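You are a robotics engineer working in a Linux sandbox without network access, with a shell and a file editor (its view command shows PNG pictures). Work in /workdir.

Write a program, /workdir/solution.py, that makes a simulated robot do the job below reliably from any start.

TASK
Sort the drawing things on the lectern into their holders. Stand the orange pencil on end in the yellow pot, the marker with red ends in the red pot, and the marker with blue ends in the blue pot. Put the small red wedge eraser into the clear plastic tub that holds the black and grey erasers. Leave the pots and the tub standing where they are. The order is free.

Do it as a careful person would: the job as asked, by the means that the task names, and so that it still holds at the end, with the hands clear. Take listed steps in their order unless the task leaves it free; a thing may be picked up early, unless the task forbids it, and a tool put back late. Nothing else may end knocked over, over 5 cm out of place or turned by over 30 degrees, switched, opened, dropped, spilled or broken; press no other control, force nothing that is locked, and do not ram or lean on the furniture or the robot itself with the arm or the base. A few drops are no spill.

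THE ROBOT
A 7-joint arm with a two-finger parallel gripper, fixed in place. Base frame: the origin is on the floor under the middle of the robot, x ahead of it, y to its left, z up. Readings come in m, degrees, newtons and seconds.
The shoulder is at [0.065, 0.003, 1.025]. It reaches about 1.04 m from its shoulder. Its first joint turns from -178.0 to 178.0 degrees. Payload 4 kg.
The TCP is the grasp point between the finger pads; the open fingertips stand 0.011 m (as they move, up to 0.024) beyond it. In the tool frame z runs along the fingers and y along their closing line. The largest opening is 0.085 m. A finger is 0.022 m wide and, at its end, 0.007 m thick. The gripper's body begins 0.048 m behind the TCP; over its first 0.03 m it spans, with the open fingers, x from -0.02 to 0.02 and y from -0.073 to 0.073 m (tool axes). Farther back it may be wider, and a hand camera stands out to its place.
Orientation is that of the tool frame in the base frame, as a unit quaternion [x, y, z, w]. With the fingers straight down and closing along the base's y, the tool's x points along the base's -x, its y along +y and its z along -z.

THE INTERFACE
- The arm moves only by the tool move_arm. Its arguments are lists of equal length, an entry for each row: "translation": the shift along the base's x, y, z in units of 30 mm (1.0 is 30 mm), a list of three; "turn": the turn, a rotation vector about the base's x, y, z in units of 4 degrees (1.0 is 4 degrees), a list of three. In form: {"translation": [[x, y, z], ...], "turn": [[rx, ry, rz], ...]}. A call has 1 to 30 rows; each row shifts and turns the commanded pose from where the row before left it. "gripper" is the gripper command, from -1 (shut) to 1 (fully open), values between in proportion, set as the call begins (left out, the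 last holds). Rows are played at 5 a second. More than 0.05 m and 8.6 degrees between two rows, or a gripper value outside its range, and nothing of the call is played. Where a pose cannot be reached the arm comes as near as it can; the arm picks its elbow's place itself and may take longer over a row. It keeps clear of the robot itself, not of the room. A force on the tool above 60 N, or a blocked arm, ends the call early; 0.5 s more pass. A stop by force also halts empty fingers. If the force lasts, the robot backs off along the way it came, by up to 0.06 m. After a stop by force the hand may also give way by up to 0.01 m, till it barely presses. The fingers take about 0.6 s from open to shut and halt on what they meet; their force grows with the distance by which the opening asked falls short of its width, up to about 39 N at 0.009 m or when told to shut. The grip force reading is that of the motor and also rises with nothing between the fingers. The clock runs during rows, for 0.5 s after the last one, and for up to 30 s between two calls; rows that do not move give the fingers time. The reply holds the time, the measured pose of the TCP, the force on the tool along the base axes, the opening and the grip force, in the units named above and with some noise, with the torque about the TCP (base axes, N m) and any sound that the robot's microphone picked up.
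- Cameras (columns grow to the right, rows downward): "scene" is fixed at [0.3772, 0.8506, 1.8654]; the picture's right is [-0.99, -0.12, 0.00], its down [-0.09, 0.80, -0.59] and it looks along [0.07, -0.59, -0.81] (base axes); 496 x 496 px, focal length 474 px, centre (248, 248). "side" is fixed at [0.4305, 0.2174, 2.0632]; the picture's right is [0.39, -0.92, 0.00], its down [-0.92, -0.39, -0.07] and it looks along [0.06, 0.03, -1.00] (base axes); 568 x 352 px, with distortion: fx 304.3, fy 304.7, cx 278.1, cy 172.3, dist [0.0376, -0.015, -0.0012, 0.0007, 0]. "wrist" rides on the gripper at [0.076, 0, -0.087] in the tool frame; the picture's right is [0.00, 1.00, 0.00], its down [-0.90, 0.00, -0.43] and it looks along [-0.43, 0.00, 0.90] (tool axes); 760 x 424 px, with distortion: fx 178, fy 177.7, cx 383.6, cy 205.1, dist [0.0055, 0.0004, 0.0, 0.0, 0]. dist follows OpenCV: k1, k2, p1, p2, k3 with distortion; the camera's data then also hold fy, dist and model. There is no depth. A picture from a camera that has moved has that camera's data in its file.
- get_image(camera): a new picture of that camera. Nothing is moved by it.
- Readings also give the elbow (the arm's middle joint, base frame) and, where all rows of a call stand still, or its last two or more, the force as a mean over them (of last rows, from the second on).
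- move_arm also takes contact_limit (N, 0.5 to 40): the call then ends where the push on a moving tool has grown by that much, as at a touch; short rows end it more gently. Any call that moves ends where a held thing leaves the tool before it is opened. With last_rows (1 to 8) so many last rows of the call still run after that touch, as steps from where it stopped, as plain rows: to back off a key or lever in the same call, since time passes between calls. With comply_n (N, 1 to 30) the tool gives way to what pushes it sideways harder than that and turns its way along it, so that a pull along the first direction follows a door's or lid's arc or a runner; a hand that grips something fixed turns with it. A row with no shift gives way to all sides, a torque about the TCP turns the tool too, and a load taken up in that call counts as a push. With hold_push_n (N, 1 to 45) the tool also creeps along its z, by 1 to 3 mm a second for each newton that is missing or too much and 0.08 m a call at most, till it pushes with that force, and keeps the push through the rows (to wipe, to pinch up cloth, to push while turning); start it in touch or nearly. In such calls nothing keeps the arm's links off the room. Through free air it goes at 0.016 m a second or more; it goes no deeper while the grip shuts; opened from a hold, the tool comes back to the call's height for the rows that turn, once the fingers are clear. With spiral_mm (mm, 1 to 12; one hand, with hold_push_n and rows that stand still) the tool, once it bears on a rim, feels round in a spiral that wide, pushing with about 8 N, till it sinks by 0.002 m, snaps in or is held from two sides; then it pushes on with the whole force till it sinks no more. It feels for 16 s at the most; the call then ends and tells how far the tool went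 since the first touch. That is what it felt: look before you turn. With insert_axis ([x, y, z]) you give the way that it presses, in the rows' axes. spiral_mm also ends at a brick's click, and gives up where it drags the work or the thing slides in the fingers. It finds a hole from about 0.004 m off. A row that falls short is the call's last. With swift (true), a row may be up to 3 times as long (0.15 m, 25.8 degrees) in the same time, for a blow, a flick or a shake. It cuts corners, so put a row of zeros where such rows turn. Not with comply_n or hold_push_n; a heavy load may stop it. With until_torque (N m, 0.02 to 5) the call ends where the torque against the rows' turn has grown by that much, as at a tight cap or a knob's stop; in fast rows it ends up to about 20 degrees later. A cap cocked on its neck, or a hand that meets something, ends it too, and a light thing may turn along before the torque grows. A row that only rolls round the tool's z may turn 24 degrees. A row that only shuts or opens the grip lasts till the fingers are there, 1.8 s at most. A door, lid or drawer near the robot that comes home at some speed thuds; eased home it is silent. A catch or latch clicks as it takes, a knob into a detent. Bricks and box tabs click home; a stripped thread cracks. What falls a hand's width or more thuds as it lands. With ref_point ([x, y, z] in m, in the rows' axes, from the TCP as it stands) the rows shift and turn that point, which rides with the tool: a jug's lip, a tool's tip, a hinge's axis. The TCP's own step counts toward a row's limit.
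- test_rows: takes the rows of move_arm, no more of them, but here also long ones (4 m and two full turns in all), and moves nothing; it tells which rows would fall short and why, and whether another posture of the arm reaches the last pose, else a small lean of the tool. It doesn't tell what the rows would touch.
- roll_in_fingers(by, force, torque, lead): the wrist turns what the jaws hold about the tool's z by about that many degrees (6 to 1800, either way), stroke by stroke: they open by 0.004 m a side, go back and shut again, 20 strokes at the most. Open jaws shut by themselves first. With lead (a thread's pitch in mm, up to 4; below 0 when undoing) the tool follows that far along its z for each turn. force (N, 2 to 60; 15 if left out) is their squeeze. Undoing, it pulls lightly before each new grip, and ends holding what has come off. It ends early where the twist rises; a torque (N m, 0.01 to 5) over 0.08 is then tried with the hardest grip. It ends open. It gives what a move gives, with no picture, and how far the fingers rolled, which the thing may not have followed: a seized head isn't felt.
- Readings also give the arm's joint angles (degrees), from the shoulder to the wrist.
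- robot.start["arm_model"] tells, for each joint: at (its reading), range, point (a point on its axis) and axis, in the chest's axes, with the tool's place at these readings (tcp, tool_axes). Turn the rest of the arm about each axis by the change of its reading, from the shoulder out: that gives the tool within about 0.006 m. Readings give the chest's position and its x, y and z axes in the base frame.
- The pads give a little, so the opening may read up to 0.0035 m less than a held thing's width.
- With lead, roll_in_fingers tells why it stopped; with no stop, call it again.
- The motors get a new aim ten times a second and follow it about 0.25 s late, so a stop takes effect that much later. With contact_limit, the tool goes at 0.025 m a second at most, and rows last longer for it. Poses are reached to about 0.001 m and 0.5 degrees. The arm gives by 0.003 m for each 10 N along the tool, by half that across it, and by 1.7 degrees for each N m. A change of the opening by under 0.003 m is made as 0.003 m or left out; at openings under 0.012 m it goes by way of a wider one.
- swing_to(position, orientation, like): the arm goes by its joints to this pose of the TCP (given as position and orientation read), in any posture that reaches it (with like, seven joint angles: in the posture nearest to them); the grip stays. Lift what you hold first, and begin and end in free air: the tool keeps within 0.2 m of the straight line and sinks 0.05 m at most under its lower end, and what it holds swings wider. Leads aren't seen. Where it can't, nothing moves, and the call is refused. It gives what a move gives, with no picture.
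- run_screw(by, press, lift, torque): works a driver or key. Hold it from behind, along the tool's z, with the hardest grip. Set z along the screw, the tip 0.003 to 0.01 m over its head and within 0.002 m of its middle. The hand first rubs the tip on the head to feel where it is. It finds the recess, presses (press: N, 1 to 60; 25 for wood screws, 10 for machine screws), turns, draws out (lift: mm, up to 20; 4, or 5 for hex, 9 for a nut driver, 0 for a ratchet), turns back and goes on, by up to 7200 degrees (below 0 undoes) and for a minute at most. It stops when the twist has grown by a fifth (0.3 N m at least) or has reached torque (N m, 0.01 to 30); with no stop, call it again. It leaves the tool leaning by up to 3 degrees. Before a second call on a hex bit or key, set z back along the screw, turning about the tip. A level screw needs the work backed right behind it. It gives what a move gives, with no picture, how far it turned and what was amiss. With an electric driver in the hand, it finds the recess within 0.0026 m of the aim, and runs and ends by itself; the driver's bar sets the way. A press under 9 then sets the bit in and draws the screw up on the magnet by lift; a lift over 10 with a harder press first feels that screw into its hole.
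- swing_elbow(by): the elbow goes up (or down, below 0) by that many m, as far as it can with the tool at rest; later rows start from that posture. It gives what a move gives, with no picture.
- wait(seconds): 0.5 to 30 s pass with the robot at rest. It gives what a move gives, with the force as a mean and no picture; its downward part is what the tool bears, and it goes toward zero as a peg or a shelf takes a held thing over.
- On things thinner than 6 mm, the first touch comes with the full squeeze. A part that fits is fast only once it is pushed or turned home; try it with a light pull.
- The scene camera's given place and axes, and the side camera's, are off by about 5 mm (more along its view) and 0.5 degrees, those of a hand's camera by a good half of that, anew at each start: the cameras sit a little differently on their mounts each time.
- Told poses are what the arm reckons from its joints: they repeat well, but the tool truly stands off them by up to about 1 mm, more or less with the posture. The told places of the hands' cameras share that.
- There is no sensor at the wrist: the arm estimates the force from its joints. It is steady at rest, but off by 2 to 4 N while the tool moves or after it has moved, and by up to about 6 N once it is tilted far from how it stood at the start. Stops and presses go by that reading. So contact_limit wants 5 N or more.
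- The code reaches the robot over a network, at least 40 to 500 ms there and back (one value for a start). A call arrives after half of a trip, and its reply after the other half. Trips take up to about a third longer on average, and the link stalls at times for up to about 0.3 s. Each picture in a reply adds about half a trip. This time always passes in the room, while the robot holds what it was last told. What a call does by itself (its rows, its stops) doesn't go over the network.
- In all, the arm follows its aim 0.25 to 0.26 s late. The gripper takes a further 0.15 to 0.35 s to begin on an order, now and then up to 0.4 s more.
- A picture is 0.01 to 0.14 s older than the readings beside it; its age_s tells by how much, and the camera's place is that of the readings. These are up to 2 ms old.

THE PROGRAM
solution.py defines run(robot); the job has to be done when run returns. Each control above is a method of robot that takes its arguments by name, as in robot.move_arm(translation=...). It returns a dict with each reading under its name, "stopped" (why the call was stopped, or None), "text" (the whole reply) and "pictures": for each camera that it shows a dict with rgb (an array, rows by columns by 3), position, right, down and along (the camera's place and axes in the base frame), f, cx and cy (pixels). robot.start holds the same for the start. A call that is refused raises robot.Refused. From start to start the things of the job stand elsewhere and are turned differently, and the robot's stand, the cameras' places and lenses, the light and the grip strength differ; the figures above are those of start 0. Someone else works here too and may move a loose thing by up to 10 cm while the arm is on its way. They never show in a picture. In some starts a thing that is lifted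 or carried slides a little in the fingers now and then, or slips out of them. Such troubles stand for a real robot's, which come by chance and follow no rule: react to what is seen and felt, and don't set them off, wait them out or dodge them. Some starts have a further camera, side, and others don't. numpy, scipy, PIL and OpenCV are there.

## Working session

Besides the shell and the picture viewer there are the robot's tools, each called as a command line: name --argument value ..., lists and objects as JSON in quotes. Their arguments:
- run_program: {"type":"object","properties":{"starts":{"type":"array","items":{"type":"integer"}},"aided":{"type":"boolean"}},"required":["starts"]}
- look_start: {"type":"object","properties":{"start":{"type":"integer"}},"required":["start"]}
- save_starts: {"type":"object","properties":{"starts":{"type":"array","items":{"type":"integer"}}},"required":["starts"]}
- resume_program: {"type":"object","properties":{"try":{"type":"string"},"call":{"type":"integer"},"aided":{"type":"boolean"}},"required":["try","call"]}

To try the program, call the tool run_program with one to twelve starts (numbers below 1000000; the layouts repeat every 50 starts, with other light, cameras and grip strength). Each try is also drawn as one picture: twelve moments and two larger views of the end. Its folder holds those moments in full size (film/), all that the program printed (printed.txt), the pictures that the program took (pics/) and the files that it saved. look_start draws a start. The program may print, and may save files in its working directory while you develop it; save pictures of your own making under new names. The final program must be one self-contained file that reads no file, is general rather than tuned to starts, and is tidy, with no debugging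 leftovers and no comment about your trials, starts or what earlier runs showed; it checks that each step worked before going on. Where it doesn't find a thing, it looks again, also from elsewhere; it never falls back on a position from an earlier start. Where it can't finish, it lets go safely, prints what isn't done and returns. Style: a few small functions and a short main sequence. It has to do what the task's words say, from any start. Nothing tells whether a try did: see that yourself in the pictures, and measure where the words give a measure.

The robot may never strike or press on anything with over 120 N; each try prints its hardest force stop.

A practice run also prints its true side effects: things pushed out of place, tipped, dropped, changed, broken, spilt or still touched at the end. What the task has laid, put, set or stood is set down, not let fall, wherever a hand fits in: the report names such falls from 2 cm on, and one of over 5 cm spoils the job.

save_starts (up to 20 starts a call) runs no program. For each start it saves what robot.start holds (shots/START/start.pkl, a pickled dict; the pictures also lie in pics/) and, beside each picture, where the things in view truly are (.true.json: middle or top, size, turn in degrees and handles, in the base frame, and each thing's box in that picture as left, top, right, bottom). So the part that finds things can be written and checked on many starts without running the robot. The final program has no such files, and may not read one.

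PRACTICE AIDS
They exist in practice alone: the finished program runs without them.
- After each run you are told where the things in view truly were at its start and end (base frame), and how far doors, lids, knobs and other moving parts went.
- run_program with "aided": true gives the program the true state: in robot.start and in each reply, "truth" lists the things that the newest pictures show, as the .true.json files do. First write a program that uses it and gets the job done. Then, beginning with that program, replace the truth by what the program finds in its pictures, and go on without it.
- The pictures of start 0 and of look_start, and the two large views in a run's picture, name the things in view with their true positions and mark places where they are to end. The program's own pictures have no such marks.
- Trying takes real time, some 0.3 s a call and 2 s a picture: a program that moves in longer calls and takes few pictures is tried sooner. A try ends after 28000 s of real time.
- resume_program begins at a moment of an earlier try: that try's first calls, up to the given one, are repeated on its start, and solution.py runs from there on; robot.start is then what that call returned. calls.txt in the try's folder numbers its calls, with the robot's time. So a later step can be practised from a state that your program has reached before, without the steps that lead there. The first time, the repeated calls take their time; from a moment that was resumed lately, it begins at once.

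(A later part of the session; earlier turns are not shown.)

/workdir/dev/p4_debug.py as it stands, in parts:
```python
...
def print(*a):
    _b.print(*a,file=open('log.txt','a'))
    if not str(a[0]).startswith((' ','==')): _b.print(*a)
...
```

```bash
cd /workdir && md5sum solution.py && wc -l solution.py && python -c "import ast;ast.parse(open('solution.py').read());print('ok')" && grep -n "open(\|truth\|pickle" solution.py
```

```text
82b31c3dc1c20f68b5869a819a9eea63  solution.py
1108 solution.py
ok
```

run_program --starts '[40,41,42,43,44,45,46,47,48,49]' --aided false

```text
start 40: the program ran to its end; ended at 246 s after 137 calls; force stops 0; side effects: none; picture: runs/020_start40/film.png
truly, at the start (base frame, m): drawing pencil middle [0.71, 0.031, 0.987], turned 90.0 degrees; brush pot middle [0.482, 0.058, 0.995], turned 177.0 degrees; sketch marker middle [0.474, 0.301, 0.952], turned -73.0 degrees; brush pot middle [0.6, 0.253, 0.995], turned 146.0 degrees; sketch marker middle [0.42, 0.462, 0.952], turned -45.0 degrees; brush pot middle [0.555, 0.578, 0.995], turned -109.0 degrees; wedge eraser middle [0.555, 0.363, 0.95], turned -56.0 degrees; plastic tub middle [0.71, 0.045, 0.979], turned -90.0 degrees
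truly, at the end (base frame, m): drawing pencil middle [0.488, 0.043, 1.022], turned 106.0 degrees; brush pot middle [0.482, 0.058, 0.995], turned 177.0 degrees; sketch marker middle [0.617, 0.24, 1.02], turned 142.0 degrees; brush pot middle [0.6, 0.253, 0.995], turned 146.0 degrees; sketch marker middle [0.576, 0.581, 1.021], turned 11.0 degrees; brush pot middle [0.555, 0.578, 0.995], turned -109.0 degrees; wedge eraser middle [0.712, 0.052, 0.954], turned -45.0 degrees; plastic tub middle [0.71, 0.045, 0.979], turned -90.0 degrees
truly, parts that move: keyboard next key slides from 0 (shut) to 2 (open) mm: -0 at the start, -0 to -0 on the way, -0 at the end; keyboard back key slides from 0 (shut) to 2 (open) mm: -0 at the start, -0 to -0 on the way, -0 at the end; keyboard plot key slides from 0 (shut) to 2 (open) mm: -0 at the start, -0 to -0 on the way, -0 at the end; keyboard print key slides from 0 (shut) to 2 (open) mm: -0 at the start, -0 to -0 on the way, -0 at the end; monitor screen turns from -15 (shut) to 5 (open) degrees: 0.1 at the start, 0.1 to 0.1 on the way, 0.1 at the end; control panel camera button slides from 0 (shut) to 2 (open) mm: -0 at the start, -0 to -0 on the way, -0 at the end; control panel document button slides from 0 (shut) to 2 (open) mm: -0 at the start, -0 to -0 on the way, -0 at the end
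All four things are in their holders.

start 41: the program ran to its end; ended at 250 s after 143 calls; force stops 0; side effects: none; picture: runs/020_start41/film.png
truly, at the start (base frame, m): drawing pencil middle [0.56, -0.374, 0.987], turned 45.0 degrees; brush pot middle [0.387, -0.112, 0.995], turned -29.0 degrees; sketch marker middle [0.53, -0.007, 0.952], turned -135.0 degrees; brush pot middle [0.687, 0.011, 0.995], turned 131.0 degrees; sketch marker middle [0.874, 0.141, 0.952], turned 142.0 degrees; brush pot middle [0.829, 0.069, 0.995], turned 71.0 degrees; wedge eraser middle [0.586, -0.047, 0.95], turned 75.0 degrees; plastic tub middle [0.569, -0.364, 0.979], turned -135.0 degrees
truly, at the end (base frame, m): drawing pencil middle [0.395, -0.127, 1.022], turned 103.0 degrees; brush pot middle [0.387, -0.112, 0.995], turned -29.0 degrees; sketch marker middle [0.687, 0.017, 1.021], turned -105.0 degrees; brush pot middle [0.687, 0.011, 0.995], turned 131.0 degrees; sketch marker middle [0.82, 0.051, 1.02], turned -118.0 degrees; brush pot middle [0.828, 0.069, 0.995], turned 71.0 degrees; wedge eraser middle [0.57, -0.364, 0.954], turned 46.0 degrees; plastic tub middle [0.569, -0.364, 0.979], turned -135.0 degrees; keyboard next key middle [0.821, -0.153, 0.964], slid to -0.0 (shut 0.0, open 0.002); keyboard back key middle [0.859, -0.113, 0.964], slid to -0.0 (shut 0.0, open 0.002); keyboard plot key middle [0.839, -0.17, 0.964], slid to -0.0 (shut 0.0, open 0.002); keyboard print key middle [0.877, -0.131, 0.964], slid to -0.0 (shut 0.0, open 0.002)
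truly, parts that move: keyboard next key slides from 0 (shut) to 2 (open) mm: -0 at the start, -0 to -0 on the way, -0 at the end; keyboard plot key slides from 0 (shut) to 2 (open) mm: -0 at the start, -0 to -0 on the way, -0 at the end; keyboard back key slides from 0 (shut) to 2 (open) mm: -0 at the start, -0 to -0 on the way, -0 at the end; keyboard print key slides from 0 (shut) to 2 (open) mm: -0 at the start, -0 to -0 on the way, -0 at the end; keyboard tray slides from 0 (shut) to 300 (open) mm: 0 at the start, 0 to 0 on the way, 0 at the end; control panel camera button slides from 0 (shut) to 2 (open) mm: -0 at the start, -0 to -0 on the way, -0 at the end; control panel document button slides from 0 (shut) to 2 (open) mm: -0 at the start, -0 to -0 on the way, -0 at the end; monitor screen turns from -15 (shut) to 5 (open) degrees: 0.1 at the start, 0.1 to 0.1 on the way, 0.1 at the end
All four things are in their holders.

start 42: the program ran to its end; ended at 252 s after 132 calls; force stops 0; side effects: none; picture: runs/020_start42/film.png
truly, at the start (base frame, m): drawing pencil middle [0.66, 0.031, 0.987], turned 90.0 degrees; brush pot middle [0.413, 0.082, 0.995], turned -44.0 degrees; sketch marker middle [0.474, 0.209, 0.952], turned -22.0 degrees; brush pot middle [0.468, 0.318, 0.995], turned -47.0 degrees; sketch marker middle [0.531, 0.624, 0.952], turned -55.0 degrees; brush pot middle [0.456, 0.457, 0.995], turned 31.0 degrees; wedge eraser middle [0.543, 0.025, 0.95], turned -151.0 degrees; plastic tub middle [0.66, 0.045, 0.979], turned -90.0 degrees
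truly, at the end (base frame, m): drawing pencil middle [0.4, 0.092, 1.022], turned -26.0 degrees; brush pot middle [0.413, 0.082, 0.995], turned -44.0 degrees; sketch marker middle [0.49, 0.314, 1.021], turned 162.0 degrees; brush pot middle [0.468, 0.318, 0.995], turned -47.0 degrees; sketch marker middle [0.473, 0.471, 1.021], turned 24.0 degrees; brush pot middle [0.456, 0.457, 0.995], turned 31.0 degrees; wedge eraser middle [0.661, 0.044, 0.954], turned -150.0 degrees; plastic tub middle [0.66, 0.045, 0.979], turned -90.0 degrees; wedge eraser middle [0.621, 0.032, 0.954], turned -72.0 degrees; wedge eraser middle [0.636, 0.079, 0.954], turned -144.0 degrees; wedge eraser middle [0.66, 0.003, 0.954], turned 0.0 degrees; wedge eraser middle [0.685, 0.079, 0.954], turned 144.0 degrees; wedge eraser middle [0.7, 0.032, 0.954], turned 72.0 degrees; power adapter middle [0.75, 0.19, 0.961], turned -80.0 degrees
truly, parts that move: keyboard next key slides from 0 (shut) to 2 (open) mm: -0 at the start, -0 to -0 on the way, -0 at the end; keyboard back key slides from 0 (shut) to 2 (open) mm: -0 at the start, -0 to -0 on the way, -0 at the end; keyboard plot key slides from 0 (shut) to 2 (open) mm: -0 at the start, -0 to -0 on the way, -0 at the end; keyboard print key slides from 0 (shut) to 2 (open) mm: -0 at the start, -0 to -0 on the way, -0 at the end; monitor screen turns from -15 (shut) to 5 (open) degrees: 0.1 at the start, 0.1 to 0.1 on the way, 0.1 at the end; control panel camera button slides from 0 (shut) to 2 (open) mm: -0 at the start, -0 to -0 on the way, -0 at the end; control panel document button slides from 0 (shut) to 2 (open) mm: -0 at the start, -0 to -0 on the way, -0 at the end
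All four things are in their holders.

start 43: the program ran to its end; ended at 215 s after 121 calls; force stops 0; side effects: none; picture: runs/020_start43/film.png
truly, at the start (base frame, m): drawing pencil middle [0.66, 0.081, 0.987], turned 90.0 degrees; brush pot middle [0.461, 0.188, 0.995], turned 120.0 degrees; sketch marker middle [0.38, 0.32, 0.952], turned -90.0 degrees; brush pot middle [0.503, 0.309, 0.995], turned 1.0 degrees; sketch marker middle [0.423, 0.648, 0.952], turned -122.0 degrees; brush pot middle [0.48, 0.503, 0.995], turned 53.0 degrees; wedge eraser middle [0.502, 0.105, 0.95], turned 33.0 degrees; plastic tub middle [0.66, 0.095, 0.979], turned -90.0 degrees
truly, at the end (base frame, m): drawing pencil middle [0.472, 0.2, 1.022], turned -124.0 degrees; brush pot middle [0.461, 0.188, 0.995], turned 120.0 degrees; sketch marker middle [0.522, 0.3, 1.02], turned 146.0 degrees; brush pot middle [0.503, 0.309, 0.995], turned 1.0 degrees; sketch marker middle [0.485, 0.523, 1.02], turned 79.0 degrees; brush pot middle [0.48, 0.503, 0.995], turned 53.0 degrees; wedge eraser middle [0.662, 0.101, 0.954], turned -29.0 degrees; plastic tub middle [0.66, 0.095, 0.979], turned -90.0 degrees; wedge eraser middle [0.621, 0.082, 0.954], turned -72.0 degrees; wedge eraser middle [0.636, 0.129, 0.954], turned -144.0 degrees; wedge eraser middle [0.66, 0.053, 0.954], turned 0.0 degrees; wedge eraser middle [0.685, 0.129, 0.954], turned 144.0 degrees; wedge eraser middle [0.7, 0.082, 0.954], turned 72.0 degrees; power adapter middle [0.75, 0.24, 0.961], turned -80.0 degrees
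truly, parts that move: keyboard next key slides from 0 (shut) to 2 (open) mm: -0 at the start, -0 to -0 on the way, -0 at the end; keyboard back key slides from 0 (shut) to 2 (open) mm: -0 at the start, -0 to -0 on the way, -0 at the end; keyboard plot key slides from 0 (shut) to 2 (open) mm: -0 at the start, -0 to -0 on the way, -0 at the end; keyboard print key slides from 0 (shut) to 2 (open) mm: -0 at the start, -0 to -0 on the way, -0 at the end; monitor screen turns from -15 (shut) to 5 (open) degrees: 0.1 at the start, 0.1 to 0.1 on the way, 0.1 at the end
All four things are in their holders.

start 44: the program ran to its end; ended at 237 s after 124 calls; force stops 0; side effects: none; picture: runs/020_start44/film.png
truly, at the start (base frame, m): drawing pencil middle [0.71, 0.031, 0.987], turned 90.0 degrees; brush pot middle [0.439, 0.087, 0.995], turned 143.0 degrees; sketch marker middle [0.418, 0.253, 0.952], turned 67.0 degrees; brush pot middle [0.533, 0.258, 0.995], turned -150.0 degrees; sketch marker middle [0.613, 0.591, 0.952], turned -164.0 degrees; brush pot middle [0.586, 0.455, 0.995], turned -51.0 degrees; wedge eraser middle [0.535, 0.372, 0.95], turned 31.0 degrees; plastic tub middle [0.71, 0.045, 0.979], turned -90.0 degrees; wedge eraser middle [0.67, 0.032, 0.954], turned -72.0 degrees; wedge eraser middle [0.686, 0.079, 0.954], turned -144.0 degrees
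truly, at the end (base frame, m): drawing pencil middle [0.453, 0.078, 1.022], turned 139.0 degrees; brush pot middle [0.439, 0.087, 0.995], turned 144.0 degrees; sketch marker middle [0.549, 0.247, 1.02], turned 144.0 degrees; brush pot middle [0.533, 0.258, 0.995], turned -150.0 degrees; sketch marker middle [0.597, 0.473, 1.02], turned 58.0 degrees; brush pot middle [0.586, 0.455, 0.995], turned -51.0 degrees; wedge eraser middle [0.712, 0.049, 0.954], turned -5.0 degrees; plastic tub middle [0.71, 0.045, 0.979], turned -90.0 degrees; wedge eraser middle [0.671, 0.032, 0.954], turned -72.0 degrees; wedge eraser middle [0.686, 0.079, 0.954], turned -144.0 degrees; wedge eraser middle [0.71, 0.003, 0.954], turned 0.0 degrees; wedge eraser middle [0.735, 0.079, 0.954], turned 144.0 degrees; wedge eraser middle [0.75, 0.032, 0.954], turned 72.0 degrees
truly, parts that move: keyboard next key slides from 0 (shut) to 2 (open) mm: -0 at the start, -0 to -0 on the way, -0 at the end; keyboard back key slides from 0 (shut) to 2 (open) mm: -0 at the start, -0 to -0 on the way, -0 at the end; keyboard plot key slides from 0 (shut) to 2 (open) mm: -0 at the start, -0 to -0 on the way, -0 at the end; keyboard print key slides from 0 (shut) to 2 (open) mm: -0 at the start, -0 to -0 on the way, -0 at the end; control panel camera button slides from 0 (shut) to 2 (open) mm: -0 at the start, -0 to -0 on the way, -0 at the end; control panel document button slides from 0 (shut) to 2 (open) mm: -0 at the start, -0 to -0 on the way, -0 at the end; monitor screen turns from -15 (shut) to 5 (open) degrees: 0.1 at the start, 0.1 to 0.1 on the way, 0.1 at the end
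All four things are in their holders.

start 45: the program ran to its end; ended at 220 s after 133 calls; force stops 0; side effects: none; picture: runs/020_start45/film.png
truly, at the start (base frame, m): drawing pencil middle [0.66, 0.081, 0.987], turned 90.0 degrees; brush pot middle [0.409, 0.093, 0.995], turned 87.0 degrees; sketch marker middle [0.331, 0.313, 0.952], turned 76.0 degrees; brush pot middle [0.442, 0.302, 0.995], turned -1.0 degrees; sketch marker middle [0.421, 0.677, 0.952], turned -24.0 degrees; brush pot middle [0.546, 0.456, 0.995], turned -53.0 degrees; wedge eraser middle [0.507, 0.116, 0.95], turned -19.0 degrees; plastic tub middle [0.66, 0.095, 0.979], turned -90.0 degrees
truly, at the end (base frame, m): drawing pencil middle [0.394, 0.099, 1.022], turned -26.0 degrees; brush pot middle [0.409, 0.093, 0.995], turned 87.0 degrees; sketch marker middle [0.45, 0.299, 1.021], turned -30.0 degrees; brush pot middle [0.442, 0.302, 0.995], turned -1.0 degrees; sketch marker middle [0.553, 0.477, 1.021], turned -107.0 degrees; brush pot middle [0.546, 0.456, 0.995], turned -53.0 degrees; wedge eraser middle [0.659, 0.094, 0.954], turned -90.0 degrees; plastic tub middle [0.66, 0.095, 0.979], turned -90.0 degrees; keyboard next key middle [0.689, 0.422, 0.964], slid to -0.0 (shut 0.0, open 0.002); keyboard back key middle [0.688, 0.477, 0.964], slid to -0.0 (shut 0.0, open 0.002)
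truly, parts that move: keyboard next key slides from 0 (shut) to 2 (open) mm: -0 at the start, -0 to -0 on the way, -0 at the end; keyboard back key slides from 0 (shut) to 2 (open) mm: -0 at the start, -0 to -0 on the way, -0 at the end; keyboard plot key slides from 0 (shut) to 2 (open) mm: -0 at the start, -0 to -0 on the way, -0 at the end; keyboard print key slides from 0 (shut) to 2 (open) mm: -0 at the start, -0 to -0 on the way, -0 at the end; control panel camera button slides from 0 (shut) to 2 (open) mm: -0 at the start, -0 to -0 on the way, -0 at the end; monitor screen turns from -15 (shut) to 5 (open) degrees: 0.1 at the start, 0.1 to 0.1 on the way, 0.1 at the end
All four things are in their holders.

start 46: the program ran to its end; ended at 231 s after 125 calls; force stops 0; side effects: none; picture: runs/020_start46/film.png
truly, at the start (base frame, m): drawing pencil middle [0.66, 0.031, 0.987], turned 90.0 degrees; brush pot middle [0.465, 0.062, 0.995], turned 62.0 degrees; sketch marker middle [0.4, 0.25, 0.952], turned 76.0 degrees; brush pot middle [0.57, 0.287, 0.995], turned 84.0 degrees; sketch marker middle [0.475, 0.666, 0.952], turned -142.0 degrees; brush pot middle [0.488, 0.459, 0.995], turned -10.0 degrees; wedge eraser middle [0.542, 0.207, 0.95], turned -102.0 degrees; plastic tub middle [0.66, 0.045, 0.979], turned -90.0 degrees
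truly, at the end (base frame, m): drawing pencil middle [0.467, 0.046, 1.022], turned 102.0 degrees; brush pot middle [0.465, 0.062, 0.995], turned 62.0 degrees; sketch marker middle [0.587, 0.274, 1.02], turned 141.0 degrees; brush pot middle [0.57, 0.287, 0.995], turned 84.0 degrees; sketch marker middle [0.487, 0.481, 1.021], turned 91.0 degrees; brush pot middle [0.488, 0.459, 0.995], turned -10.0 degrees; wedge eraser middle [0.66, 0.05, 0.954], turned -120.0 degrees; plastic tub middle [0.66, 0.045, 0.979], turned -90.0 degrees; wedge eraser middle [0.636, 0.079, 0.954], turned -144.0 degrees; wedge eraser middle [0.621, 0.032, 0.954], turned -72.0 degrees; wedge eraser middle [0.685, 0.079, 0.954], turned 144.0 degrees; wedge eraser middle [0.66, 0.003, 0.954], turned 0.0 degrees; wedge eraser middle [0.7, 0.032, 0.954], turned 72.0 degrees; power adapter middle [0.75, 0.19, 0.961], turned -80.0 degrees; keyboard next key middle [0.688, 0.372, 0.964], slid to -0.0 (shut 0.0, open 0.002); keyboard plot key middle [0.713, 0.373, 0.964], slid to -0.0 (shut 0.0, open 0.002)
truly, parts that move: keyboard next key slides from 0 (shut) to 2 (open) mm: -0 at the start, -0 to -0 on the way, -0 at the end; keyboard back key slides from 0 (shut) to 2 (open) mm: -0 at the start, -0 to -0 on the way, -0 at the end; keyboard plot key slides from 0 (shut) to 2 (open) mm: -0 at the start, -0 to -0 on the way, -0 at the end; keyboard print key slides from 0 (shut) to 2 (open) mm: -0 at the start, -0 to -0 on the way, -0 at the end; control panel camera button slides from 0 (shut) to 2 (open) mm: -0 at the start, -0 to -0 on the way, -0 at the end; control panel document button slides from 0 (shut) to 2 (open) mm: -0 at the start, -0 to -0 on the way, -0 at the end; monitor screen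 turns from -15 (shut) to 5 (open) degrees: 0.1 at the start, 0.1 to 0.1 on the way, 0.1 at the end
All four things are in their holders.

start 47: the program ran to its end; ended at 258 s after 136 calls; force stops 0; side effects: none; picture: runs/020_start47/film.png
truly, at the start (base frame, m): drawing pencil middle [0.66, 0.081, 0.987], turned 90.0 degrees; brush pot middle [0.441, 0.166, 0.995], turned -42.0 degrees; sketch marker middle [0.341, 0.315, 0.952], turned -86.0 degrees; brush pot middle [0.48, 0.386, 0.995], turned -65.0 degrees; sketch marker middle [0.46, 0.696, 0.952], turned 139.0 degrees; brush pot middle [0.475, 0.561, 0.995], turned -170.0 degrees; wedge eraser middle [0.522, 0.08, 0.95], turned 145.0 degrees; plastic tub middle [0.66, 0.095, 0.979], turned -90.0 degrees
truly, at the end (base frame, m): drawing pencil middle [0.424, 0.166, 1.022], turned -14.0 degrees; brush pot middle [0.441, 0.166, 0.995], turned -42.0 degrees; sketch marker middle [0.471, 0.405, 1.02], turned -60.0 degrees; brush pot middle [0.48, 0.386, 0.995], turned -65.0 degrees; sketch marker middle [0.492, 0.573, 1.02], turned 28.0 degrees; brush pot middle [0.475, 0.561, 0.995], turned -170.0 degrees; wedge eraser middle [0.662, 0.096, 0.954], turned -120.0 degrees; plastic tub middle [0.66, 0.095, 0.979], turned -90.0 degrees; wedge eraser middle [0.62, 0.082, 0.954], turned -72.0 degrees; wedge eraser middle [0.636, 0.129, 0.954], turned -144.0 degrees; wedge eraser middle [0.66, 0.053, 0.954], turned 0.0 degrees; wedge eraser middle [0.684, 0.129, 0.954], turned 144.0 degrees; wedge eraser middle [0.7, 0.082, 0.954], turned 72.0 degrees
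truly, parts that move: keyboard next key slides from 0 (shut) to 2 (open) mm: -0 at the start, -0 to -0 on the way, -0 at the end; keyboard plot key slides from 0 (shut) to 2 (open) mm: -0 at the start, -0 to -0 on the way, -0 at the end; keyboard back key slides from 0 (shut) to 2 (open) mm: -0 at the start, -0 to -0 on the way, -0 at the end; keyboard print key slides from 0 (shut) to 2 (open) mm: -0 at the start, -0 to -0 on the way, -0 at the end; control panel camera button slides from 0 (shut) to 2 (open) mm: -0 at the start, -0 to -0 on the way, -0 at the end; control panel document button slides from 0 (shut) to 2 (open) mm: -0 at the start, -0 to -0 on the way, -0 at the end; control panel computer button slides from 0 (shut) to 2 (open) mm: -0 at the start, -0 to -0 on the way, -0 at the end; monitor screen turns from -15 (shut) to 5 (open) degrees: 0.1 at the start, 0.1 to 0.1 on the way, 0.1 at the end
blue marker: the grip didn't hold
All four things are in their holders.

start 48: the program ran to its end; ended at 215 s after 130 calls; force stops 0; side effects: none; picture: runs/020_start48/film.png
truly, at the start (base frame, m): drawing pencil middle [0.71, 0.031, 0.987], turned 90.0 degrees; brush pot middle [0.546, 0.126, 0.995], turned -3.0 degrees; sketch marker middle [0.43, 0.27, 0.952], turned -90.0 degrees; brush pot middle [0.595, 0.292, 0.995], turned -38.0 degrees; sketch marker middle [0.414, 0.469, 0.952], turned -52.0 degrees; brush pot middle [0.584, 0.425, 0.995], turned 133.0 degrees; wedge eraser middle [0.453, 0.004, 0.95], turned -47.0 degrees; plastic tub middle [0.71, 0.045, 0.979], turned -90.0 degrees; wedge eraser middle [0.67, 0.032, 0.954], turned -72.0 degrees
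truly, at the end (base frame, m): drawing pencil middle [0.556, 0.113, 1.022], turned 131.0 degrees; brush pot middle [0.546, 0.126, 0.995], turned -3.0 degrees; sketch marker middle [0.611, 0.28, 1.019], turned -42.0 degrees; brush pot middle [0.595, 0.292, 0.995], turned -38.0 degrees; sketch marker middle [0.603, 0.421, 1.019], turned -15.0 degrees; brush pot middle [0.584, 0.425, 0.995], turned 133.0 degrees; wedge eraser middle [0.708, 0.045, 0.954], turned 74.0 degrees; plastic tub middle [0.71, 0.045, 0.979], turned -90.0 degrees; keyboard next key middle [0.738, 0.372, 0.964], slid to -0.0 (shut 0.0, open 0.002); keyboard back key middle [0.738, 0.427, 0.964], slid to -0.0 (shut 0.0, open 0.002); keyboard plot key middle [0.763, 0.373, 0.964], slid to -0.0 (shut 0.0, open 0.002)
truly, parts that move: keyboard next key slides from 0 (shut) to 2 (open) mm: -0 at the start, -0 to -0 on the way, -0 at the end; keyboard back key slides from 0 (shut) to 2 (open) mm: -0 at the start, -0 to -0 on the way, -0 at the end; keyboard plot key slides from 0 (shut) to 2 (open) mm: -0 at the start, -0 to -0 on the way, -0 at the end; keyboard print key slides from 0 (shut) to 2 (open) mm: -0 at the start, -0 to -0 on the way, -0 at the end; monitor screen turns from -15 (shut) to 5 (open) degrees: 0.1 at the start, 0.1 to 0.1 on the way, 0.1 at the end
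All four things are in their holders.

start 49: the program ran to its end; ended at 226 s after 135 calls; force stops 0; side effects: none; picture: runs/020_start49/film.png
truly, at the start (base frame, m): drawing pencil middle [0.66, 0.031, 0.987], turned 90.0 degrees; brush pot middle [0.383, 0.09, 0.995], turned 61.0 degrees; sketch marker middle [0.363, 0.256, 0.952], turned -54.0 degrees; brush pot middle [0.5, 0.29, 0.995], turned -90.0 degrees; sketch marker middle [0.401, 0.728, 0.952], turned -15.0 degrees; brush pot middle [0.455, 0.636, 0.995], turned -168.0 degrees; wedge eraser middle [0.486, 0.084, 0.95], turned -156.0 degrees; plastic tub middle [0.66, 0.045, 0.979], turned -90.0 degrees
truly, at the end (base frame, m): drawing pencil middle [0.398, 0.087, 1.021], turned 167.0 degrees; brush pot middle [0.383, 0.09, 0.995], turned 60.0 degrees; sketch marker middle [0.501, 0.311, 1.02], turned -86.0 degrees; brush pot middle [0.5, 0.29, 0.995], turned -90.0 degrees; sketch marker middle [0.458, 0.657, 1.02], turned -89.0 degrees; brush pot middle [0.455, 0.636, 0.995], turned -168.0 degrees; wedge eraser middle [0.486, 0.084, 0.95], turned -156.0 degrees; plastic tub middle [0.66, 0.045, 0.979], turned -90.0 degrees; keyboard back key middle [0.688, 0.427, 0.964], slid to -0.0 (shut 0.0, open 0.002); keyboard next key middle [0.688, 0.372, 0.964], slid to -0.0 (shut 0.0, open 0.002); keyboard print key middle [0.713, 0.428, 0.964], slid to -0.0 (shut 0.0, open 0.002)
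truly, parts that move: keyboard next key slides from 0 (shut) to 2 (open) mm: -0 at the start, -0 to -0 on the way, -0 at the end; keyboard back key slides from 0 (shut) to 2 (open) mm: -0 at the start, -0 to -0 on the way, -0 at the end; keyboard plot key slides from 0 (shut) to 2 (open) mm: -0 at the start, -0 to -0 on the way, -0 at the end; keyboard print key slides from 0 (shut) to 2 (open) mm: -0 at the start, -0 to -0 on the way, -0 at the end; control panel camera button slides from 0 (shut) to 2 (open) mm: -0 at the start, -0 to -0 on the way, -0 at the end; control panel document button slides from 0 (shut) to 2 (open) mm: -0 at the start, -0 to -0 on the way, -0 at the end; control panel computer button slides from 0 (shut) to 2 (open) mm: -0 at the start, -0 to -0 on the way, -0 at the end
eraser: there is no clear way
eraser: there is no clear way
eraser: there is no clear way
eraser: there is no clear way
eraser: there is no clear way
eraser: there is no clear way
Not done: eraser
```

View /workdir/runs/020_start49/film.png

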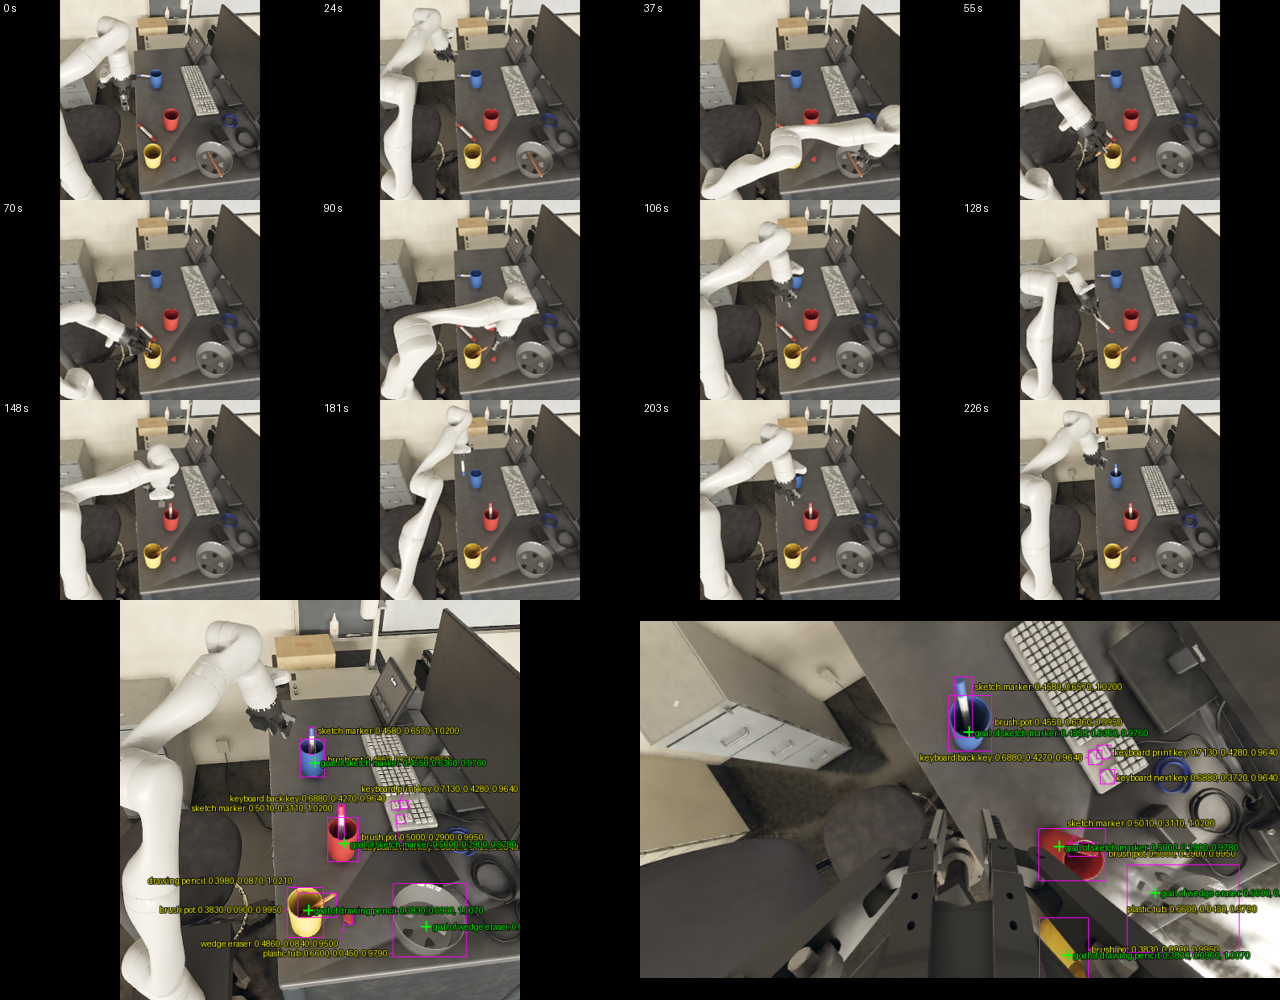

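```bash
cd /workdir && md5sum solution.py && cp solution.py dev/solution_v2_9of10.py && ls runs/020_start49 runs/020_start49/pics | head -80 && cat dev/mk.sh && wc -l dev/p*.py
```

```text
82b31c3dc1c20f68b5869a819a9eea63  solution.py
runs/020_start49:
calls.txt
film
film.png
pics
printed.txt
solution.py

runs/020_start49/pics:
000_scene.json
000_scene.png
000_side.json
000_side.png
000_wrist.json
000_wrist.png
004_wrist.json
004_wrist.png
006_wrist.json
006_wrist.png
010_wrist.json
010_wrist.png
013_wrist.json
013_wrist.png
017_wrist.json
017_wrist.png
020_wrist.json
020_wrist.png
024_wrist.json
024_wrist.png
029_wrist.json
029_wrist.png
031_wrist.json
031_wrist.png
042_wrist.json
042_wrist.png
046_wrist.json
046_wrist.png
053_wrist.json
053_wrist.png
057_wrist.json
057_wrist.png
061_wrist.json
061_wrist.png
066_wrist.json
066_wrist.png
068_wrist.json
068_wrist.png
072_wrist.json
072_wrist.png
075_wrist.json
075_wrist.png
079_wrist.json
079_wrist.png
084_wrist.json
084_wrist.png
086_wrist.json
086_wrist.png
097_wrist.json
097_wrist.png
103_wrist.json
103_wrist.png
107_wrist.json
107_wrist.png
110_wrist.json
110_wrist.png
115_wrist.json
115_wrist.png
117_wrist.json
117_wrist.png
128_wrist.json
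128_wrist.png
134_wrist.json
134_wrist.png
137_wrist.json
137_wrist.png
141_wrist.json
141_wrist.png
145_wrist.json
145_wrist.png
149_wrist.json
cd /workdir; cat dev/p0_head.py dev/p1_see.py dev/p2_plan.py dev/p3_act.py > dev/sol.py
if [ "$1" = clean ]; then cp dev/sol.py solution.py; else cat dev/sol.py dev/p4_debug.py > solution.py; fi
python -c "import solution"
   34 dev/p0_head.py
  389 dev/p1_see.py
  267 dev/p2_old.py
  340 dev/p2_plan.py
  345 dev/p3_act.py
   51 dev/p4_debug.py
   33 dev/p5_faults.py
 1459 total
```

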